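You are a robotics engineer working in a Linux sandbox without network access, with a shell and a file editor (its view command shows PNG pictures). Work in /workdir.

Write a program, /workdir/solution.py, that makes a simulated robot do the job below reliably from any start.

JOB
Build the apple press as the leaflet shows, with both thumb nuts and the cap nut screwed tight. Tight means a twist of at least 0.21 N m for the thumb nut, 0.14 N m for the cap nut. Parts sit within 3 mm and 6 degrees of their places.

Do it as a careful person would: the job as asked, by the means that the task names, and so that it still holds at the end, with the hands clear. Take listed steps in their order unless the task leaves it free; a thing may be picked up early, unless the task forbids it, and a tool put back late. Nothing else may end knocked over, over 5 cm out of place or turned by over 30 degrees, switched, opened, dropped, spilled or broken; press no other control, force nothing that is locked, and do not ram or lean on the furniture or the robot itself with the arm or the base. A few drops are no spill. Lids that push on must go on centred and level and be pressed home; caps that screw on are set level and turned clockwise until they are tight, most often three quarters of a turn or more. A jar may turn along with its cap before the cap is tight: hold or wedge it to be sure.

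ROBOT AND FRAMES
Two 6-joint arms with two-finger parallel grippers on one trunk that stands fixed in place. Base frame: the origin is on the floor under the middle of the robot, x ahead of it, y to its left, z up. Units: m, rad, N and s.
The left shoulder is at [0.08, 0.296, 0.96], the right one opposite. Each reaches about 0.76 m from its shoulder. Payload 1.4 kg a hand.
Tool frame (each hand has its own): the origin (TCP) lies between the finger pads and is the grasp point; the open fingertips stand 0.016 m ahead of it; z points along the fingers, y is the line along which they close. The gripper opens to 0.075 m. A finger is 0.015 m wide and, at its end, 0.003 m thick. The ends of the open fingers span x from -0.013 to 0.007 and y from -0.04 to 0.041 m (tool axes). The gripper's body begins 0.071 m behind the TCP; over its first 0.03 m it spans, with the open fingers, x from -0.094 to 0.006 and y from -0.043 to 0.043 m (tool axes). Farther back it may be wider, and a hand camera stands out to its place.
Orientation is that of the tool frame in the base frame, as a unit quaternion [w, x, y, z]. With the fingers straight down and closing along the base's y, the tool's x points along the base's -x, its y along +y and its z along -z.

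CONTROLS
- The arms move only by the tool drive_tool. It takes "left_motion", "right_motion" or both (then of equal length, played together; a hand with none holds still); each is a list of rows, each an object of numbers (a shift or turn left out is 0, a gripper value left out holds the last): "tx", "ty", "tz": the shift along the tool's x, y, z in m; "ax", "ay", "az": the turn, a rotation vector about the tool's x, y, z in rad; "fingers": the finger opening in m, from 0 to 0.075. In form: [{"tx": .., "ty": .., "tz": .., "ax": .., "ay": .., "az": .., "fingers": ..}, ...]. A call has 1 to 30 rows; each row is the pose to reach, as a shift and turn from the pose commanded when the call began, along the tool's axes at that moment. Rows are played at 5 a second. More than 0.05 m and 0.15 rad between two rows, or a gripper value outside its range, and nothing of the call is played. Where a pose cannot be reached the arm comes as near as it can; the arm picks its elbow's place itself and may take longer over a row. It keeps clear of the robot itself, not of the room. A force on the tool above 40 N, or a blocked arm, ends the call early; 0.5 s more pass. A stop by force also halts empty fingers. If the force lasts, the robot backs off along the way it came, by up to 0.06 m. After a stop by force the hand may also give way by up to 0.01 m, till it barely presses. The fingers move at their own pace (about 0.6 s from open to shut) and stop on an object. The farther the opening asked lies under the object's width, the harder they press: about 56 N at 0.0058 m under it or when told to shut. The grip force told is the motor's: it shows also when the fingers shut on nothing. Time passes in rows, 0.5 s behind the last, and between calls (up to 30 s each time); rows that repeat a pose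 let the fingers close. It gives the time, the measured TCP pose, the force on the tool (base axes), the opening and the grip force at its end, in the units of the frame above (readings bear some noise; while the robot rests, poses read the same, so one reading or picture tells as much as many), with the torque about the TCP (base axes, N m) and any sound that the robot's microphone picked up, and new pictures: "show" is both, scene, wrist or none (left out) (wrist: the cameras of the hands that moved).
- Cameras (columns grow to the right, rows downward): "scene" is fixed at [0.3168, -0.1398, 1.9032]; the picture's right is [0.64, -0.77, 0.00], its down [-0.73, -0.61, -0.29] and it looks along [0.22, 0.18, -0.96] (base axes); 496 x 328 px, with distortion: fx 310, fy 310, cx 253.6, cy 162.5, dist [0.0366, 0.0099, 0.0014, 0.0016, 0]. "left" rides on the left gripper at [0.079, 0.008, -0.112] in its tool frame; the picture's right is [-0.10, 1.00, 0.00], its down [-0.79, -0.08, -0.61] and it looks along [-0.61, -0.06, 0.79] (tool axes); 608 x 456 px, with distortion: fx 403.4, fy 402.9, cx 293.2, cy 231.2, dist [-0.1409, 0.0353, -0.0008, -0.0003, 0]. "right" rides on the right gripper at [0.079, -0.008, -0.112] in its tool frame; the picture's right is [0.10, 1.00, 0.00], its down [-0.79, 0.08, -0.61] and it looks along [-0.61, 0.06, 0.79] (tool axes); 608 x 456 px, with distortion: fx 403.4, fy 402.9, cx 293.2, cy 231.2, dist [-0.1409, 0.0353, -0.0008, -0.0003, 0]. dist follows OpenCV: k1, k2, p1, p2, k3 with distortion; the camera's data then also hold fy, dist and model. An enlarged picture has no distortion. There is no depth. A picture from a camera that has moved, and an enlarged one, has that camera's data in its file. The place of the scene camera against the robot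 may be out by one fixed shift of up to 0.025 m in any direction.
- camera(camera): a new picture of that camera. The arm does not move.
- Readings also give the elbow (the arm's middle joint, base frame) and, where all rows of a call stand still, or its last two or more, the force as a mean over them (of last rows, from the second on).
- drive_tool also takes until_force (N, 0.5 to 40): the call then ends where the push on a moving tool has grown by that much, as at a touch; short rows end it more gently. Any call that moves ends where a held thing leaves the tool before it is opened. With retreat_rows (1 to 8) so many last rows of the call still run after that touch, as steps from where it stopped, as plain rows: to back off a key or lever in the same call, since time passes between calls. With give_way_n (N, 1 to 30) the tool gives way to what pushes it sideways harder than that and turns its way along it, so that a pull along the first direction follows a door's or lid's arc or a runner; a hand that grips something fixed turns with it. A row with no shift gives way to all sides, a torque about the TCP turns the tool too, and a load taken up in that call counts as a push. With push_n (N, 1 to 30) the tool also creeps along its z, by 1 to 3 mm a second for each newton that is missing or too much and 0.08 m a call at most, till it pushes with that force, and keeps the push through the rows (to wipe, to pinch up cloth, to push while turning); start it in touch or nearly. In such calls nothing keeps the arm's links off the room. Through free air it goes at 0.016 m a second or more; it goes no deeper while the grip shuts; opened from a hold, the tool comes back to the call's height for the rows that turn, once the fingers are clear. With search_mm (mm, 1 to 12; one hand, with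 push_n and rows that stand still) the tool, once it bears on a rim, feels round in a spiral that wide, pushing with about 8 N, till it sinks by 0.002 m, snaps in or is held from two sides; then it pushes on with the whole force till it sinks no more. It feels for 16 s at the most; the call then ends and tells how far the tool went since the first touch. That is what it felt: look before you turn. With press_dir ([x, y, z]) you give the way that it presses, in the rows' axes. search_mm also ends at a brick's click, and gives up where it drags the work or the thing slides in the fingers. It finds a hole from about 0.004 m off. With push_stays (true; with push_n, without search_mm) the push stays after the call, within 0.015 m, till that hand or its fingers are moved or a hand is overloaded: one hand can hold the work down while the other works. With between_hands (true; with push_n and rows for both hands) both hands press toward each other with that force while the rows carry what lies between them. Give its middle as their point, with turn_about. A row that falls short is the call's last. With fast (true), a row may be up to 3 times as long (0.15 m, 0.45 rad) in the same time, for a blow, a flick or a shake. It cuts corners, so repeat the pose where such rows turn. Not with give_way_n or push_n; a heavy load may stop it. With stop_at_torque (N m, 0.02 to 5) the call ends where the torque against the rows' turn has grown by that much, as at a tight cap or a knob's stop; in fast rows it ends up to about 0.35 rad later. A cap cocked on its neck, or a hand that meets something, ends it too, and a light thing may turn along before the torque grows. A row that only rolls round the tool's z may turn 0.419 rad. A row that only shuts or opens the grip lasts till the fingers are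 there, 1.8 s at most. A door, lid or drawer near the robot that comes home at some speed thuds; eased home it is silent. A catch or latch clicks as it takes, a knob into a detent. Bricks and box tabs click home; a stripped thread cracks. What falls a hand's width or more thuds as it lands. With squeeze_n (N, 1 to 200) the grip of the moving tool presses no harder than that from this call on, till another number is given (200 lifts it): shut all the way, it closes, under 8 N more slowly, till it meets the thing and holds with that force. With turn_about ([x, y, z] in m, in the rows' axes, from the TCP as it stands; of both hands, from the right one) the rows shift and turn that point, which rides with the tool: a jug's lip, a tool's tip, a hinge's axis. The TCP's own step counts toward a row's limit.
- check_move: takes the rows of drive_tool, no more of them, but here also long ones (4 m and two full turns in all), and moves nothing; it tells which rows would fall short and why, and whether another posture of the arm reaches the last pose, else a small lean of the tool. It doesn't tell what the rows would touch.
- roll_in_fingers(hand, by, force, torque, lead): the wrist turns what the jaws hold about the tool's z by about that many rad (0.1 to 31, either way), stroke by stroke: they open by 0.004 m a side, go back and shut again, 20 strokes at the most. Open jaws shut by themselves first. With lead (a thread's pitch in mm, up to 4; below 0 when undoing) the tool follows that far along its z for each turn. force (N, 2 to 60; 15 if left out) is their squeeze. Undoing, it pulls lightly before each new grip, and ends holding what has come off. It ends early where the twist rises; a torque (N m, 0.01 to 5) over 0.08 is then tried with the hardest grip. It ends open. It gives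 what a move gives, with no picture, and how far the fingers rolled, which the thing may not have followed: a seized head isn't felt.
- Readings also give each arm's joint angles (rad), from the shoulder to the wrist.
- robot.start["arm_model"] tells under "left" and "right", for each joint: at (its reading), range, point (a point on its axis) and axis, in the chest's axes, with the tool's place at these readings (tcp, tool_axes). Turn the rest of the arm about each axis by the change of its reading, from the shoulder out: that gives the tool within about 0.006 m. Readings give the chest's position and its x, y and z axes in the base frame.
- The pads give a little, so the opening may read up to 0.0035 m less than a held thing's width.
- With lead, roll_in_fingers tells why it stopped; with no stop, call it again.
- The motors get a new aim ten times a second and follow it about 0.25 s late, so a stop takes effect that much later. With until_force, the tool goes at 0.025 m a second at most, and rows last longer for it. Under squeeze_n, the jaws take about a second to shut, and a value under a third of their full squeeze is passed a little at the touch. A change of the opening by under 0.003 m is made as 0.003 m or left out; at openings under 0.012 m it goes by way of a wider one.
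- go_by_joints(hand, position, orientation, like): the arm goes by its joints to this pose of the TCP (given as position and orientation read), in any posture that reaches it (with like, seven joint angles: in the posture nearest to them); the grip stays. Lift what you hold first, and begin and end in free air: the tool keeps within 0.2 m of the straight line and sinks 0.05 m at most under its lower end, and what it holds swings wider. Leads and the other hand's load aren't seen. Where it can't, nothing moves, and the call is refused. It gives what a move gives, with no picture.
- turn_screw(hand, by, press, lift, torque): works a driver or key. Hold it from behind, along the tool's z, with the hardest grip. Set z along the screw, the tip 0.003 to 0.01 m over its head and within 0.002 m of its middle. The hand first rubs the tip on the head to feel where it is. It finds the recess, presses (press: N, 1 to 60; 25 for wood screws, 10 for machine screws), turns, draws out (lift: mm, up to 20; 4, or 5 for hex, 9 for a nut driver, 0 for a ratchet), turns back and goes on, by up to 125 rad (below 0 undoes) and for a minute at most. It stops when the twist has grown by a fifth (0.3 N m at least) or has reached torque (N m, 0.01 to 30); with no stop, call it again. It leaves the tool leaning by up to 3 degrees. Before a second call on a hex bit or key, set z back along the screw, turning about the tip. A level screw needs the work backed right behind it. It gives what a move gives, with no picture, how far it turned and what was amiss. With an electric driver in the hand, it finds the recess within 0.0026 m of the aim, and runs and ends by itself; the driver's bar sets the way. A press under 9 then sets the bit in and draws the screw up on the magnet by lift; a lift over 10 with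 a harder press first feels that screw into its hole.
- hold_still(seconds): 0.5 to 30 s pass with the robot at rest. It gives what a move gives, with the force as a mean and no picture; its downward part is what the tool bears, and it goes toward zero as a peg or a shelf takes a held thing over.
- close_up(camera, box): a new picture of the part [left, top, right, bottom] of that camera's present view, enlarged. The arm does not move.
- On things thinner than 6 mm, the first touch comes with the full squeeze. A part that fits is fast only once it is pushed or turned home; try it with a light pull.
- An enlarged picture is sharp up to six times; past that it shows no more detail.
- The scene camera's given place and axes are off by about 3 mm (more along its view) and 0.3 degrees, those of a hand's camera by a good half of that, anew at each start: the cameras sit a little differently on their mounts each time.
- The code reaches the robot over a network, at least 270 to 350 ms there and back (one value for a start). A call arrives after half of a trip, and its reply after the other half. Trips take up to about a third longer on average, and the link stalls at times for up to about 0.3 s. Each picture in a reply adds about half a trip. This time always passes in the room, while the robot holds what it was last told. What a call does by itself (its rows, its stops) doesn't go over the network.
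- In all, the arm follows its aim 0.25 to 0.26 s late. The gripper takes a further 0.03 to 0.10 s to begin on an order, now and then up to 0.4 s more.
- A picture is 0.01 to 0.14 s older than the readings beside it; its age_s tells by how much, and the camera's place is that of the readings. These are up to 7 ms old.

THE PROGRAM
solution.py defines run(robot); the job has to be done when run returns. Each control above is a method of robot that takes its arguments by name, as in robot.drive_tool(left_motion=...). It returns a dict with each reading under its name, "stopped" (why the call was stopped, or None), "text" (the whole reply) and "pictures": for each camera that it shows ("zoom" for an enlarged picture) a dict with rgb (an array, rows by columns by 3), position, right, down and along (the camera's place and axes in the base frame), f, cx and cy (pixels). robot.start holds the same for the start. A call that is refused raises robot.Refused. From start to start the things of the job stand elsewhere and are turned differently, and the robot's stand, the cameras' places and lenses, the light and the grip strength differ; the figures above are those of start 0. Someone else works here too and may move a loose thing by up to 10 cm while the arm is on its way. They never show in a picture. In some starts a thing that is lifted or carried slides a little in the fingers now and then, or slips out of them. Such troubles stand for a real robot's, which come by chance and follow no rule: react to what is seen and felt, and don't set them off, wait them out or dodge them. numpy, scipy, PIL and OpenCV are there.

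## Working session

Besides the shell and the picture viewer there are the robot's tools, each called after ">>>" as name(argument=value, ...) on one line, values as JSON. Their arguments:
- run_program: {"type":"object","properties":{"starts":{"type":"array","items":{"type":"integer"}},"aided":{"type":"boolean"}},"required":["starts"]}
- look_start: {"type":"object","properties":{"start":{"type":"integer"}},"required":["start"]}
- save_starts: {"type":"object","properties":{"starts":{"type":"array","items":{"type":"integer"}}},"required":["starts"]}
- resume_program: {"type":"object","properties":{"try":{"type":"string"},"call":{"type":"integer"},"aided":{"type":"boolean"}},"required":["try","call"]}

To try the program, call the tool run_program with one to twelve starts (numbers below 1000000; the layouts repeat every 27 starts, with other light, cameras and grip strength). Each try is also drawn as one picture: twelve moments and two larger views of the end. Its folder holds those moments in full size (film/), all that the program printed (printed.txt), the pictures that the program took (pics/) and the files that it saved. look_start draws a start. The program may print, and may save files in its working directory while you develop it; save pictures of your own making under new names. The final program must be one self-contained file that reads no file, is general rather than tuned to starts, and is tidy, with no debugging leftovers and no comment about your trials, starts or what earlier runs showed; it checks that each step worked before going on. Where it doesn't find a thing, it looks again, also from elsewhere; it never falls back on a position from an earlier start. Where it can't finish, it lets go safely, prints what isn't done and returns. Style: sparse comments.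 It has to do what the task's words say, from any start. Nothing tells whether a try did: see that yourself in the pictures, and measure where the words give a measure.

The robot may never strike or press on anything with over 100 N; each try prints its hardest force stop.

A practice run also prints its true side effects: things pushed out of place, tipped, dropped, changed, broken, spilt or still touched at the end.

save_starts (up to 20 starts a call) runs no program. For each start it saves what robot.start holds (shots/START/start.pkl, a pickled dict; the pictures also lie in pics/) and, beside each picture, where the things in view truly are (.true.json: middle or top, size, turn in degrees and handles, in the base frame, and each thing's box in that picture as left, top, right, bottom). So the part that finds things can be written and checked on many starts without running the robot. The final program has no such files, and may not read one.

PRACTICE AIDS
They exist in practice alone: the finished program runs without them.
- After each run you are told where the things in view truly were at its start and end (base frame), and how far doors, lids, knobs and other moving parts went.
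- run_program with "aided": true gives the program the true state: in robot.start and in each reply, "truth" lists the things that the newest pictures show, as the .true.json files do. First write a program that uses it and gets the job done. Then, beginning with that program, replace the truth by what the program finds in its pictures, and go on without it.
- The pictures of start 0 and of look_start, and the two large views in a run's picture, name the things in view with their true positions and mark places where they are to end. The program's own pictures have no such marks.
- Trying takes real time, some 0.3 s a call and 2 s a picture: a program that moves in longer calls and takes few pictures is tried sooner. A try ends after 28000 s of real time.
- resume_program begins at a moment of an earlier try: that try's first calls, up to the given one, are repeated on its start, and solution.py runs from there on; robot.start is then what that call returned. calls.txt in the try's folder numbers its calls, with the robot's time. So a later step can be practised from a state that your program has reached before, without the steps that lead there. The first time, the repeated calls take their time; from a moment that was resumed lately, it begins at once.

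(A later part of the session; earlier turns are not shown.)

```bash
cd /workdir && sed -n 1201,1750p solution.py
```

```text
                    plans.append([start, self.raised(start, heights[0])] + plans[-1][1:3]
                                 + [self.raised(goal, heights[1]), goal])
        for _ in range(detours):
            shares, moves = np.r_[0, np.sort(chance.random(2)), 1], 0.2 * chance.random((4, 2)) ** [[2], [1], [1], [2]]
            waypoints = [self.raised(start + t * (goal - start), *move) for t, move in zip(shares, moves)]
            plans.append([start, *waypoints, goal])
        plans.sort(key=lambda plan: np.abs(np.diff(plan, axis=0)).max(1).sum())
        for plan in plans:
            path = self.timed(plan)
            if free(path):
                return path
        return None

    def travel(self, goal, fingers=None, alone=False):
        (q, room), opening = self.solve(goal), max(fingers or 0, self.width)
        if room < 0:
            raise Setback('out of reach')
        path = self.route(q, opening)
        for place in () if alone or self.other.shut else PARKS:
            if path is None:
                with suppress(Setback):
                    self.other.park(place, alone=True)
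                path = self.route(q, opening)
        for margin, detours in ((0.014, 50), (0.006, 150)):
            path = self.route(q, opening, margin, detours) if path is None else path
        if path is None:
            raise Setback('no free way')
        self.follow(path, fingers)
        if norm((self.T - goal)[:3, 3]) > 0.025:
            raise Setback(f'the {self.side} arm fell short')

    def park(self, place=PARKS[0], alone=False):
        goal = leaning(np.array(place) * [1, self.sign, 1], self.sign * 15 * DEG, 10 * DEG)
        if np.abs(self.solve(goal)[0] - self.angles).max() > 0.1:
            self.travel(goal, alone=alone)

    def make_room(self, poses):
        if min(self.apart(self.solve(T)[0]) for T in poses) < ELBOW_ROOM:
            self.other.park()


# ---------------------------------------------------------------- looking

class Eyes:
    """Takes pictures and folds what they show into the estimate."""

    def __init__(self, world, robot):
        self.world, self.robot = world, robot
        picture = robot.start['pictures']['scene']
        self.scene = Frame(world, None, camera_pose(picture), spread(13, 13, 0.35, 0.35))
        self.scene.name, self.scene.lens = 'scene', Lens(picture)

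    def shoot(self, camera, points=None, border=15):
        """A picture, enlarged as far as the points still fit in."""
        lens, picture = camera.lens, None
        if points is not None:
            uv = np.clip(lens.pixels(apply(inv(camera.T), np.array(points))), 0, lens.size)
            share = np.clip(((np.ptp(uv, axis=0) + 2 * border) / lens.size).max(), 0.22, 1)
            if share < 0.85:
                size = share * lens.size
                corner = np.clip((uv.min(0) + uv.max(0) - size) / 2, 1, lens.size - size - 1)
                box = [int(round(c)) for c in np.r_[corner, corner + size]]
                picture = self.robot.close_up(camera=camera.name, box=box)['pictures']['zoom']
        picture = picture or self.robot.camera(camera=camera.name)['pictures'][camera.name]
        if camera.parent:
            camera.parent.forget(0.02)
        return View(picture, camera)

    def register(self, view, marks):
        """Matches the things that should be in place, and again with more doubt if they are not."""
        matches = [self.world.observe(view, mark) for mark in marks]
        if sum(match.count * (1 if match.good else -1) for match in matches) < -60:
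            view.camera.parent.forget(0.9)
            marks[0].loosen(spread(3, 0.1, 0.05, 1.5))
            matches = [self.world.observe(view, mark) for mark in marks]
        return matches

    def look(self, camera, bodies, points=None, border=15):
        view = self.shoot(camera, points, border)
        return [self.world.observe(view, body) for body in bodies]


def viewpoint(arm, target, distance, heading, steep, roll=0.0):
    """The tool pose from which the camera has the target in front of the fingers."""
    sight = leaning((0, 0, 0), heading, steep)[:3, 2]
    T = pose(turn(roll * sight)) @ leaning((0, 0, 0), heading, steep - 25 * DEG)
    return moved(T, target - distance * sight - apply(T, arm.mount[:3, 3]))


def go_and_see(arm, target, distance, steep, swing=0.0, roll=0.0, fingers=None):
    """Moves the camera to the free viewpoint nearest to the one asked for (angles in degrees)."""
    ahead = arm.bearing(target)
    choices = sorted(product((0, 0.04, -0.03, 0.08, 0.13), (0, 7, -7, 15, -15, 25, -25, 35), (0, 15, -15, 30, -30)),
                     key=lambda c: (c[0] / 0.04) ** 2 + (c[1] / 10) ** 2 + (c[2] / 15) ** 2)
    tries = 0
    for far, lean, aside in choices:
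        q, room = arm.solve(viewpoint(arm, target, distance + far, ahead + (swing + aside) * DEG,
                                      (steep + lean) * DEG, roll * DEG))
        if room > 0.15 and tries < 5 and arm.clearance(q, fingers) > 0.02 and arm.apart(q, fingers) > ELBOW_ROOM:
            path, tries = arm.route(q, max(fingers or 0, arm.width)), tries + 1
            if path is not None:
                return arm.follow(path, fingers)
    raise Setback('no free viewpoint')


def stand_by(arm, points, theirs, elsewhere=False):
    """Takes the idle arm to where its camera sees most of the points, across the other camera's view."""
    target, camera = points.mean(0), arm.camera
    ahead, other = arm.bearing(target), np.arctan2(*(target - arm.other.camera.T[:3, 3])[1::-1])

    def worth(q):
        if min(arm.apart(q, None, their) for their in [None] + theirs) < ELBOW_ROOM + 0.01:
            return -np.inf
        T = arm.place(q) @ camera.rel
        stale = elsewhere and norm((T - camera.T)[:3, 3]) < 0.1
        C, sight = apply(inv(T), points), target - T[:3, 3]
        seen = camera.lens.inside(camera.lens.pixels(C), 40) & ~arm.world.screens(camera, None, T)(C)
        seen &= ~arm.hand.shape.hides(apply(camera.rel, C), camera.rel[:3, 3], 8 * MM)
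        across = abs(np.sin(np.arctan2(sight[1], sight[0]) - other)) * norm(sight[:2]) / norm(sight)
        return seen.mean() * (1.5 + across) - 1.2 * norm(sight) - stale

    choices = [arm.solve(viewpoint(arm, target, distance, ahead + swing * DEG, steep * DEG))
               for distance, steep, swing in product((0.33, 0.42, 0.52), (35, 48, 60, 70), range(-60, 61, 20))]
    choices = sorted(((worth(q), q) for q, room in choices if room > 0.15), key=lambda choice: -choice[0])
    present = worth(arm.angles)
    for value, q in choices[:12]:
        if value <= present + 0.2:
            break
        path = arm.route(q) if arm.clearance(q) > 0.02 else None
        if path is not None:
            arm.follow(path)
            break


def corners(body):
    return apply(body.T, body.shape.corners)


# ---------------------------------------------------------------- finding the parts

RATTLE = {'stand': (0.15, 0.02, 0.01, 0.05), 'stave': (0.2, 0.05, 0.8, 0.3), 'hoop': (1, 0.1, 0.1, 0.5),
          'wheel': (0.3, 0.1, 0.3, 4)}


class Kind:
    """A sort of part: the heights and yaws by which it is sought, where it may lie, and its tint."""

    def __init__(self, name, shape, levels=(), yaws=(0,), area=None, tint=(-9, 9), mass=0.0, foot=0.0, sunk=16.3):
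        self.rattle = spread(*RATTLE.get(name, (0.3, 0.1, 0.1, 0.3)))
        self.name, self.shape, self.area, self.tint, self.mass = name, shape, area, tint, mass
        self.levels, self.yaws, self.foot = np.array(levels) * MM, np.array(yaws) * DEG, foot * MM
        self.sunk, self.flips = sunk * MM, np.ptp(shape.corners[:, 2]) > shape.radius / 2


def loaded_rack():
    s = rack_shape()
    stave = stave_shape()
    s.lines, s.circles = list(s.lines), []
    for x, y in SLOTS:
        s.lines += list(stave.lines + [x, y, 10 * MM])
        s.hulls += [H + [x, y, 10 * MM] for H in stave.hulls]
    return s.done()


LEFT, RIGHT = (0.27, 0.87, 0.0, 0.52), (0.27, 0.85, -0.61, 0.08)
GREY, WARM, OAK, RED = (-0.4, 0.3), (0.1, 3), (0.2, 3), (0.4, 3)
STAND = Kind('stand', stand_shape(), (53.5, 61.2, 47.6), range(-135, -44, 6), (0.4, 0.78, -0.2, 0.2))
FULL_RACK = Kind('rack', loaded_rack(), (10, 104.5, 116.3), range(-135, -44, 3), LEFT, WARM)
BEAM = Kind('beam', beam_shape(), (0, 16.9), range(-180, 0, 3), LEFT, RED, 0.52, 51.7, 31)
RING = Kind('ring', ring_shape(), (20,), range(0, 45, 5), RIGHT, GREY, 0.18)
HOOP = Kind('hoop', hoop_shape(), (0, 25.6), range(0, 45, 5), RIGHT, GREY, 0.1)
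PLATE = Kind('plate', plate_shape(), (14.1, 68.9), [0], RIGHT, WARM, 0.1)
WHEEL = Kind('wheel', wheel_shape(), (6.8, 9.95, 12.6), range(0, 90, 9), RIGHT, GREY, 0.15)
NUT = Kind('thumb nut', nut_shape(), (17,), [0], RIGHT, WARM, 0.04)
CAP = Kind('cap nut', cap_shape(), (6.1, 16.2, 20.2), [0], RIGHT, GREY, 0.04)
STAVE = Kind('stave', stave_shape(), tint=OAK, mass=0.04, foot=10)
RACK, REST = Kind('rack', rack_shape()), Kind('rest', rest_shape())


def proposals(view, kind, area, count, mask):
    """Likely poses on the table, found in the picture as if seen from straight above."""
    cell = (1.2 if kind.shape.radius < 0.03 else 2) * MM
    P, D, _ = kind.shape.outline(UP * 100, 2.5 * cell)
    pad = int(norm(P[:, :2]).max() / cell) + 2
    nx, ny = int((area[1] - area[0]) / cell), int((area[3] - area[2]) / cell)
    x, y = np.meshgrid(area[0] + np.arange(-pad, nx + pad) * cell, area[2] + np.arange(-pad, ny + pad) * cell)
    score, total = np.zeros((len(kind.yaws), ny, nx), np.float32), 0
    for z in kind.levels:
        maps = view.from_above(x, y, TABLE + kind.foot + z, mask)
        i = np.flatnonzero((np.abs(P[:, 2] - z) < 0.6 * MM) & (np.abs(D[:, 2]) < 0.1))
        i = i[::len(i) // 110 + 1]
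        total += len(i)
        for layer, yaw in zip(score, kind.yaws):
            cells = np.round(turned(P[i, :2], yaw) / cell).astype(int) + pad
            for (u, v), k in zip(cells, direction_bins(turned(D[i, :2], yaw + np.pi / 2))):
                layer += maps[k, v:v + ny, u:u + nx]
    best, found = score.max(0) / total, []
    while len(found) < count and best.max() > 0.07:
        v, u = np.unravel_index(best.argmax(), best.shape)
        yaw = kind.yaws[score[:, v, u].argmax()]
        found.append(flat(area[0] + u * cell, area[2] + v * cell, TABLE + kind.foot, yaw))
        cv2.circle(best, (int(u), int(v)), int(0.012 / cell), -1e3, -1)
    return found


class Heap:
    """The surroundings of a spot, in which a fallen part may lie in any attitude and on anything."""
    STEP = 0.008

    def __init__(self, world, view, shape, spot, reach, mask):
        self.shape, self.eye = shape, view.camera.T[:3, 3] - [*spot, 0]
        self.cell = max(min(shape.radius / 25, 2.2 * MM), reach / 85)
        self.pad = int(shape.radius / self.cell) + 8
        n = int(reach / self.cell) + self.pad
        self.x, self.y = np.meshgrid(*(centre + np.arange(-n, n + 1) * self.cell for centre in spot))
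        self.window = self.shifted(np.arange(self.x.size).reshape(self.x.shape), 0, 0)
        P = np.vstack([apply(body.T, body.shape.skin(3 * MM)) for body in world.bodies]) - [*spot, TABLE]
        P = P[np.abs(P[:, :2]).max(1) < n * self.cell]
        heights = np.zeros(self.x.shape, np.float32)
        np.maximum.at(heights, tuple(n + self.cells(P).T[::-1]), P[:, 2])
        self.heights = cv2.morphologyEx(heights, cv2.MORPH_CLOSE, np.ones((int(4 * MM / self.cell) // 2 * 2 + 3,) * 2))
        levels = np.arange(0, heights.max() + 2 * shape.radius + 2 * self.STEP, self.STEP)
        self.maps = np.ravel([np.int8(100 * view.from_above(self.x, self.y, TABLE + z, mask)) for z in levels])

    def cells(self, P):
        return np.clip(np.round(P[:, :2] / self.cell), -1e4, 1e4).astype(int)

    def shifted(self, grid, u, v):
        return grid[self.pad + v:len(grid) - self.pad + v, self.pad + u:len(grid) - self.pad + u]

    def best(self, R):
        """The score and pose of the best place for an attitude."""
        T = self.shape.lying(R)
        skin = apply(T, self.shape.skin(7 * MM))
        skin, rest = skin[::len(skin) // 100 + 1], np.zeros(self.window.shape, np.float32)
        for (u, v), z in zip(self.cells(skin), (skin[:, 2] - TABLE).tolist()):
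            np.maximum(rest, self.shifted(self.heights, u, v) - z, rest)
        eye = apply(inv(T), self.eye)
        P, D, _ = self.shape.outline(eye, self.shape.radius / 8)
        seen = ~self.shape.hides(P, eye)
        P, D = apply(T, P[seen]), D[seen] @ R.T
        rays, levels = (P - self.eye) / (P - self.eye)[:, 2:], np.round((P[:, 2] - TABLE) / self.STEP).astype(int)
        distinct = np.unique(self.cells(P - rays * P[:, 2:]) // 2 @ [1, 1 << 16], return_index=True)[1]
        bins = direction_bins(turned((D - rays * D[:, 2:])[:, :2], np.pi / 2))
        cells = self.cells(P + rays * (TABLE + levels * self.STEP - P[:, 2])[:, None])
        # Edges that all run one way prove little, so each direction counts by its square root.
        distinct = distinct[np.argsort(bins[distinct], kind='stable')]
        density = np.minimum(2.2 / np.sqrt(np.bincount(bins[distinct])[bins[distinct]]), 1)
        offsets = ((8 * levels + bins) * self.x.size + cells @ [1, len(self.x)])[distinct[thinned(density)]]
        starts = self.window + np.round(rest / self.STEP).astype(int) * 8 * self.x.size + offsets.min()
        score = np.zeros(starts.shape, np.int16)
        for offset in offsets - offsets.min():
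            score += self.maps[offset:].take(starts)
        k = score.argmax()
        place = [self.x.flat[self.window.flat[k]], self.y.flat[self.window.flat[k]], rest.flat[k]]
        return score.flat[k], moved(T, place)

    def proposals(self, flips):
        """Likely poses, from random attitudes and then from ones near the best."""
        chance, found = np.random.default_rng(0), []
        while len(found) < 600:
            R = self.shape.toppled(from_quaternion(chance.normal(size=4)))
            if flips or R[2, 2] > 0.3:
                found.append(self.best(turn(chance.normal(size=3) * chance.choice([0, 0, 0.15, 0.45])) @ R))
        for jitter in (0.15, 0.08, 0.05):
            found += [self.best(turn(chance.normal(size=3) * jitter) @ T[:3, :3]) for T in self.leaders(found) * 10]
        return self.leaders(found)

    def leaders(self, found):
        kept = []
        for _, T in sorted(found, key=lambda entry: -entry[0]):
            near = [K for K in kept if norm(apply(K, self.shape.centre) - apply(T, self.shape.centre)) < 0.025]
            if len(kept) < 10 and len(near) < 5 and all(K[:3, 2] @ T[:3, 2] < 0.95 for K in near):
                kept.append(T)
        return kept


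def redness(rgb):
    return np.log((rgb[..., 0] + 4.0) / (rgb[..., 2] + 4.0))


def redness_at(match, C):
    uv = match.view.pixels(C[~match.screens(C)])
    u, v = uv[match.view.inside(uv, 0)].astype(int).T
    return np.median(redness(match.view.rgb[v, u])) if len(u) else 0


def surface(match):
    P = match.shape.skin(4 * MM)
    P = P[::len(P) // 400 + 1]
    return apply(match.T, P[~match.shape.hides(P, inv(match.T)[:3, 3], -0.5 * MM)])


def warmth(match):
    """How much redder than blue a standing thing is, compared with the table round it."""
    P = match.shape.corners
    around = apply(match.T, level(ngon(1.3 * norm(P[:, :2]).max() + 0.008, 40), P[:, 2].min()))
    return redness_at(match, surface(match)) - redness_at(match, around)


class Finder:
    def __init__(self, world, eyes):
        self.world, self.eyes = world, eyes
        self.probe = Body(world, 'probe', None, None, pose(), np.zeros((6, 6)))

    def add(self, kind, parent, T, S):
        body = Body(self.world, kind.name, kind.shape, parent, T, S)
        body.kind, body.mass, body.mouths = kind, kind.mass, [kind.sunk]
        self.world.bodies.append(body)
        return body

    def unexplained(self, view, bodies):
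        """A mask of the pixels that show neither a hand nor one of these things."""
        mask = np.ones(view.size[::-1], np.uint8)
        for body in bodies + [arm.hand for arm in self.world.arms]:
            T = inv(view.camera.T) @ body.T
            for C in [apply(T, H) for H in body.shape.hulls]:
                if C[:, 2].min() > 0.01:
                    cv2.fillConvexPoly(mask, cv2.convexHull(np.int32(view.pixels(C))), 0)
        return cv2.erode(mask, np.ones((5, 5)), borderValue=0)

    def unclaimed(self, view):
        """A mask of the pixels that lie on no edge of the things already known."""
        mask = cv2.erode(self.unexplained(view, []), np.ones((7, 7)))
        for body in self.world.bodies:
            T = inv(view.camera.T) @ body.T
            P = body.shape.outline(inv(T)[:3, 3], 1.5 * MM)[0]
            C = apply(T, P[~body.shape.hides(P, inv(T)[:3, 3])])
            uv = view.pixels(C[~self.world.screens(view.camera, body)(C)])
            u, v = np.round(uv[view.inside(uv)]).astype(int).T
            mask[v, u] = 0
        return cv2.erode(mask, np.ones((3, 3)))

    def spot(self, view, kind, area):
        """Seeks a part in a view and checks it in an enlarged picture; gives its pose and covariance."""
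        probe = self.probe
        probe.name, probe.shape = kind.name + '?', kind.shape
        S = spread(4, 0.3 + 20 * kind.foot, 0.05, 3 if len(kind.yaws) > 1 else 0.01)
        for T in proposals(view, kind, area, 3, self.unexplained(view, self.world.bodies)):
            probe.put(None, T, S)
            match = self.world.match(view, probe)
            probe.put(None, grounded(view.camera.T @ match.T, T[2, 3]), S)
            if match.quality < 0.52 or match.share < 0.55 or not self.stands_free(probe):
                continue
            match = self.world.match(self.eyes.shoot(view.camera, corners(probe), 25), probe)
            if match.quality > 0.6 and match.surprise < 6 and kind.tint[0] < warmth(match) < kind.tint[1]:
                return grounded(view.camera.T @ match.T, T[2, 3]), S, match.view
        return None

    def stands_free(self, probe):
        P = apply(probe.T, probe.shape.skin(7 * MM))
        return all(body.shape.distance(apply(inv(body.T), P), np.zeros(len(P)), 0.01) > -3 * MM
                   and norm(body.T[:3, 3] - probe.T[:3, 3]) > 0.018
                   for body in self.world.bodies if body.kind is not REST)

    def discover(self, view, kind):
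        found = self.spot(view, kind, kind.area)
        if found:
            body = self.add(kind, None, *found[:2])
            self.world.observe(found[2], body)
            return body
        return None

    def rediscover(self, view, body, area):
        found = len(body.kind.levels) and self.spot(view, body.kind, area)
        if found:
            body.put(None, *found[:2])
            body.mouths = [body.kind.sunk]
            self.world.observe(found[2], body)
        return bool(found)

    def refine(self, view, T):
        for S in (spread(3, 3, 6, 6), spread(1.5, 2, 3, 3)):
            self.probe.put(None, T, self.probe.shape.doubt(T, S))
            match = self.world.match(view, self.probe)
            T = view.camera.T @ match.T
        self.probe.rel = T
        return match

    def table_redness(self, view):
        free = self.unexplained(view, self.world.bodies)
        grid = level(np.mgrid[0.4:0.7:0.01, -0.5:0.35:0.01].reshape(2, -1).T, TABLE)
        uv = view.pixels(apply(inv(view.camera.T), grid))
        u, v = uv[view.inside(uv)].astype(int).T
        return np.median(np.r_[redness(view.rgb[v, u])[free[v, u] > 0], 0])

    def sift(self, view, kind, spot, reach, tint):
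        """The fits of a fallen part round a spot, the most convincing first."""
        tinted = cv2.inRange(redness(cv2.blur(view.rgb, (3, 3))), *tint) > 0
        mask = self.unclaimed(view) * cv2.dilate(np.uint8(tinted), np.ones((7, 7)))
        heap = Heap(self.world, view, kind.shape, spot, reach, mask)
        matches = [self.refine(view, T) for T in heap.proposals(kind.flips)]
        matches = [match for match in matches if match.quality > 0.5 and match.share > 0.35
                   and tint[0] < redness_at(match, surface(match)) < tint[1]]
        return sorted(matches, key=lambda match: -match.evidence()[1])

    def rummage(self, view, body, spot, reach):
        """Seeks a fallen part, and makes out in enlarged pictures how it lies."""
        probe, camera, searched = self.probe, view.camera, []
        probe.name, probe.shape = body.name + '?', body.shape
        tint = self.table_redness(view) + np.array(body.kind.tint)
        for T in [camera.T @ match.T for match in self.sift(view, body.kind, spot, reach, tint)]:
            middle, probe.rel = apply(T, body.shape.centre), T
            if len(searched) > 2 or any(norm(middle - other) < 0.02 for other in searched):
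                continue
            searched.append(middle)
            zoom = self.eyes.shoot(camera, corners(probe), 30)
            for match in self.sift(zoom, body.kind, middle[:2], 0.02, tint)[:1]:
                probe.rel = camera.T @ match.T
                if min(match.quality - 4 / match.count, match.evidence()[0]) > 0.62 and self.stands_free(probe):
                    self.settle(body, probe.T)
                    return self.world.observe(zoom, body).good
        return False

    def settle(self, body, T):
        """Takes a fallen part to lie flat on the table if it nearly does."""
        shape = body.shape
        flush = shape.lying(shape.toppled(T[:3, :3]), apply(T, shape.centre)[:2])
        if norm(apply(flush, shape.corners) - apply(T, shape.corners)).max() < 0.008:
            body.put(None, flush, shape.doubt(flush, spread(5, 0.4, 0.7, 4)))
        else:
            body.put(None, T, shape.doubt(T, spread(4, 4, 4, 4)))
        body.mouths = [body.kind.sunk]

    def recognise(self, camera, body, parent, T):
        """Whether a part lies about at a given pose."""
        probe, S = self.probe, spread(3, 2, 2, 3)
        probe.name, probe.shape = body.name + '?', body.shape
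        probe.put(parent, T, S)
        view = self.eyes.shoot(camera, corners(probe), 40)
        match = self.world.match(view, probe)
        if match.share < 0.12 or match.quality < 0.6 + 4 / max(match.count, 1) or match.surprise > 5:
            return False
        body.put(parent, T, S)
        return self.world.observe(view, body).good


def grounded(T, z):
    return flat(T[0, 3], T[1, 3], z, yaw_of(T))


# ---------------------------------------------------------------- choosing grips

PAD = np.array([-1, 0, 7]) * MM
PITCHES = np.arange(10, 72, 7.5) * DEG
STANDOFF = 0.035
ASKEW = 15 * DEG


class Grip:
    """A way to hold a part: the pads' middle in its frame (mm), the hand's lean and the width."""

    def __init__(self, point, heading, pitch, width, spare, cost=0.0, round=False, slack=4):
        self.point, self.heading, self.pitch, self.round = np.array(point) * MM, heading, pitch, round
        self.T = leaning(self.point, heading, pitch) @ pose(p=-PAD)
        self.width, self.opening, self.loose = width * MM, (width + 2 * spare) * MM, max(width + 2 * slack, 12.5) * MM
        self.cost = cost + ((pitch - 20 * DEG) / (35 * DEG)) ** 2

    def leant(self, pitch, back):
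        """The same hold from another side, and less deep."""
        grip = copy(self)
        grip.pitch, grip.cost = pitch, 2 + back / (6 * MM)
        grip.T = leaning(self.point, self.heading, pitch) @ pose(p=-PAD - back * UP)
        grip.point = apply(grip.T, PAD)
        return grip


def wall_grips(radius, z, width):
    return [Grip((*ngon(radius, 8)[k], z), k * np.pi / 4 + side * np.pi / 2, pitch, width, 9)
            for k in range(8) for side in (-1, 1) for pitch in PITCHES]


def far_grips(radius, z, width):
    """Shallow holds on the ends of a wall, also askew to it, that serve only to drag a part."""
    return [Grip((*turned(np.array([radius, -side * 0.25 * radius]), k * np.pi / 4), z + 2),
                 k * np.pi / 4 + side * (90 + skew) * DEG, pitch, width, 10 + abs(skew) / 3, (skew / 25) ** 2)
            for k, side, skew, pitch in product(range(8), (-1, 1), (0, 22, -22, 45, -45), PITCHES[5:8])]


def round_grips(z, width, spare, count=24, phase=0.0):
    return [Grip((0, 0, z), phase + k * 2 * np.pi / count, pitch, width, spare, round=True)
            for k in range(count) for pitch in PITCHES]


def stave_grips():
    by_faces = (0, 87, 14, 0), (5, 87, 14, 0.2), (0, 104, 7, 0.8)
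    by_edges = (0, 93, 34.8, 0), (0, 101, 34.8, 0.5)
    grips = []
    for k, pitch in product(range(4), PITCHES):
        ahead = np.array([np.cos(k * np.pi / 2), np.sin(k * np.pi / 2)])
        grips += [Grip((*(shift * ahead), z), k * np.pi / 2, pitch, width, 6, cost, slack=2.5)
                  for shift, z, width, cost in (by_faces if k % 2 else by_edges)]
    return grips


def shaft_grips():
    """Holds anywhere along a fallen stave, that serve only to move it."""
    return [Grip((0, 0, z), k * np.pi / 2, 0, (34.8, 14)[k % 2], 5) for k in range(4) for z in (12, 35, 60, 85)]


def all_round(grips, body):
    """The holds from whichever side a fallen part offers them."""
    holds = {(*grip.point, grip.heading): grip for grip in grips}.values()
    least = min(abs((body.T @ hold.T)[2, 1]) for hold in holds)
    grips = [hold.leant(pitch, back * MM) for hold in holds if abs((body.T @ hold.T)[2, 1]) < least + 0.12
             for pitch, back in product(np.arange(-170, 180, 7.5) * DEG, (0, 3.5, 6.5))]
    return [grip for grip in grips if (body.T @ grip.T)[2, 2] < -0.55]


def lift(body):
    return body.mouths[0] + 0.014


def strain(arm, T, rise):
    """How awkward a pose and the one above it are for the arm; infinite if out of reach."""
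    q, room = arm.solve(T)
    if room > 0.08:
        room = min(room, arm.solve(moved(T, rise * UP))[1] + 0.04)
    if room < 0.08:
        return np.inf
    return 3 * max(1 - room / 0.5, 0) ** 2 + ((q[4] - np.pi / 2) / 1.1) ** 2 + (q[5] / 2.2) ** 2


def crowding(arm, T, rise, opening, body):
    """How near the open hand comes to other things at a pose and above it."""
    gap = 1.0
    for height in (0, rise / 3, rise):
        gap = min(gap, arm.clearance(arm.solve(moved(T, height * UP))[0], opening, [body], 6 * MM, held=()))
        if gap < 0.8 * MM:
            return np.inf
    return 4 * (1 - gap / (6 * MM)) ** 2


class Task:
    """Where a part goes, in its parent's frame, and how: heights over the seat are in mm."""

    def __init__(self, arm, bodies, grips, parent, seats, mouths, release=0.0, force=0.0, marks=(),
                 leeway=(0.9, 2, 2.5), centred=False, play=spread(0.6, 1, 1, 1), hover=12):
        self.arm, self.bodies, self.grips, self.parent, self.seats = arm, bodies, grips, parent, seats
        self.mouths, self.release, self.force = np.array(mouths) * MM, release * MM, force
        self.entry, self.hover = self.mouths[0], hover * MM
        self.marks, self.play, self.centred = list(marks), play, centred
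        self.leeway = np.sqrt(np.diag(spread(leeway[0], 1, *leeway[1:])))

    def frame(self):
        return self.parent.T if self.parent else pose()

    def over(self, height):
        """Where the part waits above a height, without leaving a mouth that it has passed."""
        return min([height + self.hover] + [mouth - 0.005 for mouth in self.mouths if mouth > height])
```

```bash
cd /workdir && sed -n 1751,2280p solution.py
```

```text
    def choices(self, grip):
        return [(0.0, seat) for seat in self.seats]

    def dislike(self, body, grip):
        """Grips like those that have failed on this part are put last."""
        return sum(1.0 * (grip.pitch == old.pitch) + 1.0 * (grip.heading == old.heading) for old in body.tried)

    def placings(self, grip, G):
        for cost, seat in self.choices(grip):
            T = self.frame() @ flat(z=self.release) @ seat @ G
            cost += strain(self.arm, T, self.entry - self.release + 0.02)
            if cost < np.inf:
                yield cost, seat, T

    def feasible(self, limit=np.inf):
        self.cost, self.choice = self.search()
        return self.cost < limit

    def plan(self):
        if not self.feasible():
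            raise Setback(f'no grip for the {self.bodies[0].name}')
        return self.choice

    def search(self):
        """The best part, grip and seat, by the ease of both picking and placing."""
        arm, options, picks, places = self.arm, [], {}, {}
        for grip in self.grips:
            costs = [(strain(arm, body.T @ grip.T, max(lift(body), STANDOFF)) + self.dislike(body, grip), body)
                     for body in self.bodies]
            costs = [c for c in costs if c[0] < np.inf]
            for i, (cost, seat, T) in enumerate(self.placings(grip, grip.T) if costs else ()):
                options += [(grip.cost + cost + pick, body, grip, seat, i, T) for pick, body in costs]
        best = np.inf, None
        for cost, body, grip, seat, i, T in sorted(options, key=lambda option: option[0]):
            if cost >= best[0]:
                break
            if (body, grip) not in picks:
                P = apply(grip.T, hand(grip.loose).skin(4 * MM))
                fits = body.shape.distance(P, np.zeros(len(P)), 2 * MM) > 0.8 * MM
                picks[body, grip] = crowding(arm, body.T @ grip.T, STANDOFF, grip.opening, body) if fits else np.inf
            cost += picks[body, grip]
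            if cost < best[0]:
                if (grip, i) not in places:
                    places[grip, i] = crowding(arm, T, self.entry - self.release + 0.015, grip.loose, body)
                if cost + places[grip, i] < best[0]:
                    best = cost + places[grip, i], (body, grip, seat)
        return best


class StaveTask(Task):
    def dislike(self, body, grip):
        """The far ones go first, since only the near ones can be had from the side."""
        nearness = 0.55 - norm((body.T[:3, 3] - self.arm.linkage.foot)[:2])
        return super().dislike(body, grip) + 25 * nearness * (len(self.bodies) > 1)


class TipTask(Task):
    """Sets a fallen part down on one of some spots so that it ends nearer to upright."""

    def choices(self, grip):
        shape, tilt = self.bodies[0].shape, tilt_of(self.bodies[0].T)
        attitudes = [(leaning((0, 0, 0), 0, pitch * DEG) @ inv(grip.T))[:3, :3] for pitch in range(-35, 51, 5)]
        attitudes = [R for R in sorted(attitudes, key=tilt_of)[:5:2] if tilt_of(shape.toppled(R)) < tilt - ASKEW]
        for R, spot, aside in product(attitudes, self.seats, np.array([-80, -45, 0, 45, 80]) * DEG):
            seat = shape.lying(turn((self.arm.bearing(np.r_[spot, 0]) + aside) * UP) @ R, spot)
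            yield 6 * tilt_of(R) + 2.5 * np.cos(aside) * np.sin(tilt_of(R)), seat


def easiest(tasks):
    return min((task for task in tasks if task.feasible()), key=lambda task: task.cost, default=None)


class ScrewTask(Task):
    """The hand is set down at the start of the longest stroke that it can make round the stud."""

    def __init__(self, *args, thread, torque, **options):
        super().__init__(*args, leeway=(0.8, 2, 12), **options)
        self.thread, self.torque, self.strokes = thread * MM, torque, {}

    @property
    def stud(self):
        return (self.frame() @ self.seats[0])[:3, 3]

    def tool(self, grip, heading, height=0.0):
        return leaning(self.stud + (grip.point[2] + height) * UP, heading, grip.pitch) @ pose(p=-PAD)

    def stroke(self, grip):
        """The headings between which the hand is free to turn."""
        arm = self.arm
        if (arm, grip.pitch) not in self.strokes:
            def gap(T):
                return arm.clearance(arm.solve(T)[0], grip.loose, self.bodies, 0.011, held=())

            def free(heading):
                T = self.tool(grip, heading)
                return (strain(arm, T, self.entry + STANDOFF) < 3.5
                        and gap(T) > 1.5 * MM and gap(moved(T, 0.012 * UP)) > 9 * MM)

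            headings = arm.bearing(self.stud) + np.arange(-65, 66, 10) * DEG
            good = np.flatnonzero([free(heading) for heading in headings])
            run = max(np.split(good, np.flatnonzero(np.diff(good) > 1) + 1), key=len)
            self.strokes[arm, grip.pitch] = headings[run[[-1, 0]]] if len(run) > 4 else None
        return self.strokes[arm, grip.pitch]

    def turning_grip(self):
        """Settles on the arm and the lean that make the longest strokes."""
        options, present = [], self.arm
        for self.arm, grip in product(present.world.arms, self.grips[:len(PITCHES) - 1]):
            if self.stroke(grip) is not None:
                first, last = self.stroke(grip)
                effort = sum(strain(self.arm, self.tool(grip, heading), STANDOFF) for heading in (first, last))
                cost = 0.5 * grip.cost + (grip.pitch > 60 * DEG) + 0.15 * effort + 8 / (first - last)
                options.append((cost + 0.3 * (self.arm is not present), self.arm, grip))
        if not options:
            raise Setback(f'no room to turn the {self.bodies[0].name}')
        _, self.arm, grip = min(options, key=lambda option: option[0])
        return grip

    def choices(self, grip):
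        if self.stroke(grip) is None:
            return []
        first, last = self.stroke(grip)
        seat = self.frame() @ self.seats[0]
        return [(2.5 / (first - last), self.seats[0] @ flat(yaw=first - grip.heading - yaw_of(seat)))]


SPOUT = np.array([0, -103, 44])


def trail(start, goal):
    """The stand's poses while its spout is drawn straight to the goal; it follows like a trailer."""
    spout, tail = apply(start, SPOUT * MM)[:2], apply(start, np.array([0, 0.13, 0]))[:2]
    length, poses = norm(spout - tail), []
    for point in np.linspace(spout, goal, int(norm(goal - spout) / 0.012) + 2):
        back = (tail - point) / norm(tail - point)
        tail = point + length * back
        poses.append(flat(*(point - SPOUT[1] * MM * back), TABLE, np.arctan2(-back[0], back[1])))
    return poses


def remoteness(T):
    """How badly a place suits the work on the stand."""
    far, aside, askew = max(T[0, 3] - 0.495, 0), T[1, 3], wrap(yaw_of(T) + 86 * DEG)
    return (far / 0.03) ** 2 + (aside / 0.035) ** 2 + (askew / (18 * DEG)) ** 2


def gaps_along(body, poses):
    """How near a part comes to the other things at each of these poses."""
    skin, others = body.shape.skin(9 * MM), [other for other in body.world.bodies if other is not body]
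    return [min(other.shape.distance(apply(inv(other.T) @ T, skin), np.zeros(len(skin)), 0.025) for other in others)
            for T in poses]


def plan_haul(world, stand):
    """The arm, grip and path that bring the stand nearest to where both arms work well."""
    best = remoteness(stand.T) - 1.0, None
    goals = product(np.arange(0.39, 0.52, 0.01), np.arange(-0.06, 0.065, 0.015))
    paths = [trail(stand.T, np.array(goal)) for goal in goals]
    for poses in sorted(paths, key=lambda poses: remoteness(poses[-1])):
        cost = remoteness(poses[-1])
        if cost >= best[0]:
            break
        gaps = gaps_along(stand, poses[::-2] + poses[:1])
        if min(gaps) < min(0.012, gaps[-1] - MM):
            continue
        cost += 1.5 * (1 - gaps[0] / 0.025) ** 2
        for arm, pitch in product(world.arms, PITCHES[2:5]):
            grip = Grip(SPOUT, np.pi / 2, pitch, 27, 7)
            total = cost + 0.1 * grip.cost + 0.3 * max(strain(arm, T @ grip.T, STANDOFF) for T in (poses[0], poses[-1]))
            if total < best[0] and all(arm.clearance(arm.solve(T @ grip.T)[0], grip.opening, [stand], 0.012) > 0.01
                                       for T in poses[::-2]):
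                best = total, (arm, grip, poses)
    return best[1]


def plan_drag(arm, body, grips):
    """The grip and the free path by which an arm draws a part toward itself."""
    ahead, best = arm.bearing(body.T[:3, 3]), (np.inf, None)
    for grip in grips:
        cost = grip.cost + strain(arm, body.T @ grip.T, STANDOFF)
        if cost < best[0]:
            cost += crowding(arm, body.T @ grip.T, STANDOFF, grip.opening, body)
            best = (cost, grip) if cost < best[0] else best
    grip, best = best[1], (0.0, None)
    for aside, length in product(np.arange(-60, 61, 15) * DEG, (0.03, 0.05, 0.07)) if grip else ():
        poses = [moved(body.T, -step * flat(yaw=ahead + aside)[:3, 0]) for step in np.linspace(0, length, 6)]
        gaps = gaps_along(body, poses)
        worth = length * np.cos(aside) + gaps[-1]
        if worth > best[0] and min(gaps) > min(0.008, gaps[0] - MM) and all(
                arm.clearance(arm.solve(T @ grip.T)[0], grip.opening, [body], 0.01) > 0.003 for T in poses[1:]):
            best = worth, (arm, grip, poses)
    return best[1]


# ---------------------------------------------------------------- handling

BITE = 3.5 * MM
IN_PLACE = 2.4 * MM
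CENTRED = 2 * MM
AIMS = [pose()] * 3 + [flat(x, y) for x, y in ngon(1.4 * MM, 4)[[0, 2, 1, 3]]] + [pose()] * 2
SECOND_LOOKS = (2, 7)
LOOSE = spread(2, 0.5, 0.7, 2)


class Handler:
    """Picks parts up and sets them in, guided by the cameras."""

    def __init__(self, world, eyes):
        self.world, self.eyes = world, eyes

    def confirm(self, arm, body):
        bodies = [body.parent, body] if body.parent else [body]
        if not self.eyes.look(arm.camera, bodies, corners(body), 30)[-1].good:
            raise Lost(body)

    def reach(self, arm, body, grip):
        arm.make_room([body.T @ grip.T, moved(body.T @ grip.T, 0.08 * UP)])
        arm.travel(moved(body.T @ grip.T, STANDOFF * UP), grip.opening)
        self.confirm(arm, body)
        if norm((body.T @ grip.T - arm.T)[:2, 3]) > 2 * MM:
            arm.glide(moved(body.T @ grip.T, 0.7 * STANDOFF * UP), 0.25)
            self.confirm(arm, body)
        goal = body.T @ grip.T
        arm.glide(moved(goal, MM * UP), 0.25)
        for _ in range(3):
            if norm((goal - arm.T)[:3, 3]) < 2.5 * MM:
                return
            arm.steer(goal[:3, 3])
        if norm((goal - arm.T)[:3, 3]) > 4 * MM:
            arm.rise(STANDOFF)
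            raise Setback(f'the fingers met something at the {body.name}')

    def close(self, arm, grip):
        arm.grip(0)
        return abs(arm.width - grip.width + 1.5 * MM) < 3.5 * MM

    def take(self, arm, body, grip):
        body.tried.append(grip)
        self.reach(arm, body, grip)
        G = flat(*grip.point, grip.heading)
        pads = inv(grip.T) @ G
        askew = log(inv(arm.T @ pads) @ body.T @ G)
        if not self.close(arm, grip):
            arm.grip(grip.opening)
            arm.rise(STANDOFF)
            raise Lost(body)
        A = adjoint(G)
        arm.origin = Task(arm, [body], [grip], body.parent, [body.nominal], np.array(body.mouths) / MM, force=2,
                          marks=[body.parent] if body.parent else [], play=LOOSE)
        body.haunts = [(body.parent, body.nominal)]
        body.put(arm, pads @ exp(askew * [1, 0, 1, 0, 1, grip.round]) @ inv(G),
                 A @ spread((1.5, 0.35), 1.5, (0.8, 2), 0.5 + 1.5 * grip.round) @ A.T)
        arm.slide = A @ spread((1, 0.03), 1, (0.1, 1.5), 0.05 + 0.5 * grip.round) @ A.T
        arm.held, arm.gripped = body, arm.width
        arm.rise(lift(body))

    def error(self, task, body, seat):
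        """The part's offset from its seat, in the seat's frame."""
        return log(inv(task.frame() @ seat) @ body.T)

    def aim(self, task, body, seat, height):
        return task.frame() @ flat(z=height) @ seat @ inv(body.rel)

    def views(self, task, body, seat):
        points = np.vstack([corners(body), apply(task.frame() @ seat, level(ngon(0.03, 8), 0))])
        return [self.eyes.shoot(arm.camera, points, 25) for arm in (task.arm.other, task.arm)]

    def watch(self, task, body, seat):
        """Measures the part against its seat with both hand cameras; tells whether it was seen."""
        views = self.views(task, body, seat)
        for view in views:
            self.eyes.register(view, task.marks)
        seen = [self.world.observe(view, body).good for view in views]
        return any(seen)

    def track(self, task, body, seat, doubt):
        """Finds the part in the hand, where it may have slid."""
        for share in (doubt, 25):
            body.loosen(share * task.arm.slide)
            if self.watch(task, body, seat):
                return
        raise Setback(f'the {body.name} cannot be made out in the hand')

    @staticmethod
    def jolted(task):
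        for mark in task.marks:
            mark.loosen(mark.kind.rattle)

    def lower(self, task, body, seat, height, force, speed=0.2):
        arm = task.arm
        path = arm.line(self.aim(task, body, seat, height), speed)
        path = np.vstack([path, path[-1:]])
        arm.push(path, np.outer(np.linspace(0, 1, len(path) + 1)[1:] ** 2, -force * UP), body.rel[:3, 3])
        return self.error(task, body, seat)[2]

    def arc(self, task, body, seat, height, q=None):
        """The shoulder's turn that brings the part to a height, the miss there, and how the joints bear on it."""
        arm, goal = task.arm, inv(task.frame() @ flat(z=height) @ seat)
        q = start = arm.angles if q is None else q

        def miss(q):
            return log(goal @ arm.place(q) @ body.rel)

        for _ in range(2):
            J = np.array([miss(q + 1e-4 * unit) - miss(q) for unit in np.eye(6)]).T / 1e-4
            q = q - SHOULDER * miss(q)[2] / J[2, 1]
        return q - start, miss(q), J - np.outer(J[:, 1], J[2]) / J[2, 1]

    def hover(self, task, body, seat, height):
        arm = task.arm
        arm.anchor()
        q = arm.solve(self.aim(task, body, seat, height))[0]
        q += self.arc(task, body, seat, task.over(height), q)[0]
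        arm.follow(arm.timed([arm.angles, q], 0.3))
        if height == task.entry and norm((arm.place(q) - arm.T)[:3, 3]) > 0.013:
            arm.rise(0.025)
            arm.follow(arm.timed([arm.angles, q], 0.3))
        arm.relax()

    def trim(self, task, body, seat, height):
        """Nudges as few joints as will do until the shoulder's arc meets the seat; tells how far it was off."""
        arm, first = task.arm, None
        for count in range(10):
            _, miss, J = self.arc(task, body, seat, height)
            miss, J = miss / task.leeway, J / task.leeway[:, None]
            first = norm(miss) if first is None else first
            if norm(miss) < 1 + 0.15 * max(count - 4, 0):
                break
            best = np.inf, None
            for pick in product((0, 1), (0,), (0, 1), (0, 1), (0, 1), (0, 1)):
                if any(pick):
                    A = J * pick
                    step = np.linalg.solve(A.T @ A + 30 * np.eye(6), -A.T @ miss) * pick
                    score = norm(miss + A @ step) ** 2 + 0.15 * ((A * SCATTER) ** 2).sum()
                    best = min(best, (score, step), key=lambda choice: choice[0])
            rise = self.arc(task, body, seat, task.over(height), arm.angles + best[1])[0]
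            step = best[1] + rise * (abs(rise[1]) > task.over(height) - height)
            arm.nudge(step)
        return first

    def swing(self, task, body, seat, height, force=0.0):
        """Lowers the part by the shoulder alone, the only move that keeps to its path."""
        arm = task.arm
        lead = SHOULDER * arm.give(arm.angles, -force * UP, body.rel[:3, 3])
        arm.nudge(self.arc(task, body, seat, height)[0], lead)
        return self.error(task, body, seat)[2]

    def line_up(self, task, body, seat, height):
        self.hover(task, body, seat, height)
        for doubt in (1, 0):
            if height in task.mouths:
                self.track(task, body, seat, doubt)
            else:
                body.loosen(doubt * task.arm.slide)
                self.watch(task, body, seat)
            if self.trim(task, body, seat, height) < 3:
                break

    def approach(self, task, body, seat, *later):
        arm = task.arm
        arm.make_room([*later] + [self.aim(task, body, seat, height) for height in (task.release, task.entry + 0.05)])
        above = self.aim(task, body, seat, task.entry + 1.7 * task.hover)
        arm.travel(moved(above, self.way_out(arm, above)))
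        body.haunts.append((task.parent, seat))
        self.take_stock(task, body, seat, later)

    def take_stock(self, task, body, seat, later=(), elsewhere=False):
        """Brings the idle hand's camera to the seat and measures everything afresh."""
        arm, mouth = task.arm, task.frame() @ flat(z=task.entry) @ seat
        rim = level(1.1 * body.shape.corners[body.shape.corners[:, 2] < 1.5 * MM, :2], MM)
        stand_by(arm.other, np.vstack([apply(mouth, rim), apply(mouth, rim + 0.012 * UP), apply(body.T, rim)]),
                 [arm.solve(T)[0] for T in (self.aim(task, body, seat, task.release), *later)], elsewhere)
        self.jolted(task)
        self.track(task, body, seat, 4)

    def enter(self, task, body, seat, mouth):
        """Brings the part past a height at which it can catch."""
        for k, aim in enumerate(AIMS):
            if k in SECOND_LOOKS:
                self.take_stock(task, body, seat, elsewhere=True)
            placing = task, body, seat @ aim
            self.line_up(*placing, mouth)
            depth = mouth - self.swing(*placing, mouth - 0.008, 0.5)
            if 0.4 * BITE < depth < BITE:
                depth = mouth - self.swing(*placing, mouth - 0.009, 1)
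            self.jolted(task)
            if depth > BITE:
                return
            self.swing(*placing, task.over(mouth))
        raise Setback(f'the {body.name} does not go in')

    @staticmethod
    def way_out(arm, T):
        """The shortest free, straight way from a pose to where the part has room to be a little off."""
        least = min(arm.clearance(arm.solve(T)[0]) - 1.5 * MM, 5 * MM)
        ways = [UP] + [np.r_[way, rise] for rise in (0.9, 0.4) for way in ngon(np.sqrt(1 - rise ** 2), 12)]
        best = 0.0, 0 * UP
        for length in np.arange(0, 0.15, 0.01):
            for way in ways[:1 if length == 0 else None]:
                q, room = arm.solve(moved(T, length * way))
                gap = arm.clearance(q, cap=0.013) if room > 0.04 else -1
                if gap > 0.012:
                    return length * way
                if gap < least:
                    ways = [other for other in ways if other is not way]
                elif gap > best[0] + MM:
                    best = gap, length * way
        return best[1]

    def press_home(self, task, body, seat):
        placing, home = (task, body, seat, task.release), 1.5 * task.release + 3 * MM
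        if not task.centred and self.lower(*placing, task.force) < home:
            return
        for more in (0, 3, 6):
            self.line_up(*placing)
            if self.swing(*placing, task.force + more) < home:
                return
        raise Setback(f'the {body.name} jams')

    def let_go(self, task, body, grip, seat):
        arm = task.arm
        arm.relax()
        arm.held = None
        body.put(task.parent, seat, task.play)
        body.mouths = task.mouths
        arm.grip(grip.loose)
        self.jolted(task)
        arm.rise(min(task.entry - task.release + 0.015, 0.045), 0.25)

    def misfit(self, task, body, seat):
        """How far the released part is from its seat, as a share of what may pass."""
        for k, doubt in enumerate((task.play, task.play, spread(3, 5, 4, 4))):
            if k == 1:
                go_and_see(task.arm, apply(task.frame() @ seat, body.shape.centre), 0.28, 40)
            body.put(task.parent, seat, doubt)
            if self.watch(task, body, seat):
                error = self.error(task, body, seat)
                return max(norm(error[:3]) / (CENTRED if task.centred else IN_PLACE), norm(error[3:]) / (4.5 * DEG))
        raise Lost(body)

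    def install(self, task, body, grip, seat):
        self.approach(task, body, seat)
        for mouth in task.mouths:
            self.enter(task, body, seat, mouth)
        self.press_home(task, body, seat)
        self.let_go(task, body, grip, seat)

    def fit(self, task):
        """Sets a part in, and does it over while it sits badly and can be gripped again."""
        body = task.bodies[0]
        for tries_left in (3, 2, 1, 0):
            if body.parent is task.parent:
                misfit = self.misfit(task, body, body.nominal)
                if misfit < 1 or not tries_left or not task.feasible():
                    break
            body, grip, seat = task.plan()
            task.bodies = [body]
            self.take(task.arm, body, grip)
            self.install(task, body, grip, seat)
        if misfit > 2:
            raise Setback(f'the {body.name} does not sit in its place')
        body.seat = body.nominal

    def straighten(self, task):
        """Turns a seated part back into line without lifting it."""
        arm, (body, grip, seat) = task.arm, task.plan()
        self.reach(arm, body, grip)
        if self.close(arm, grip):
            arm.glide(task.frame() @ seat @ inv(body.T) @ arm.T, 0.2)
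            arm.relax()
            body.put(task.parent, seat, task.play)
        arm.grip(grip.opening)
        arm.rise(STANDOFF)

    def set_down(self, task, body, grip, seat):
        if task.parent:
            return self.install(task, body, grip, seat)
        task.arm.travel(self.aim(task, body, seat, task.entry + 0.01))
        self.lower(task, body, seat, 0, task.force)
        return self.let_go(task, body, grip, seat)

    def carry(self, task):
        body, grip, seat = task.plan()
        self.take(task.arm, body, grip)
        self.set_down(task, body, grip, seat)
        body.tried.clear()

    def empty(self, arm):
        """Puts back what the hand holds, or opens it if it grips something fixed."""
        arm.anchor()
        if arm.held:
            task = arm.origin
            if arm.clearance(arm.angles) < 5 * MM:
                arm.rise(0.04)
            self.set_down(task, arm.held, task.grips[0], task.seats[0])
        elif arm.shut:
            arm.grip(min(arm.width + 0.012, OPEN))

    def lay_down(self, arm, spot):
        """Lets go of a part on the table, however it hangs in the hand."""
        body = arm.held
        drop = np.r_[spot - apply(body.T, body.shape.centre)[:2], TABLE - corners(body)[:, 2].min()]
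        goal = moved(arm.T, drop)
        arm.travel(moved(goal, STANDOFF * UP))
        arm.push(arm.line(goal, 0.2), -2 * UP, PAD)
        arm.relax()
        body.attach(None)
        arm.held = None
        arm.grip(min(arm.width + 0.015, OPEN))
        arm.rise(STANDOFF)

    def haul(self, body, force, arm, grip, poses):
        self.reach(arm, body, grip)
        if self.close(arm, grip):
            shift = arm.T[:3, 3] - (poses[0] @ grip.T)[:3, 3]
            path = arm.timed([arm.solve(moved(T @ grip.T, shift))[0] for T in poses], 0.3)
            path = np.vstack([[arm.angles] * 2, path, path[-1:], path[-1:]])
            way = (poses[-1] @ grip.T - poses[0] @ grip.T)[:3, 3]
            share = np.interp(np.arange(len(path)), [-1, 2, len(path) - 4, len(path) - 1], [0, 1, 1, 0])
            arm.push(path, np.outer(share, force * way / norm(way)), PAD)
            arm.anchor(arm.q.copy())
            arm.relax()
            body.put(None, moved(poses[-1], (arm.T - poses[-1] @ grip.T)[:3, 3] * [1, 1, 0]), spread(8, 0.3, 0.05, 5))
        arm.grip(grip.opening)
        arm.rise(STANDOFF)


# ---------------------------------------------------------------- screwing
```

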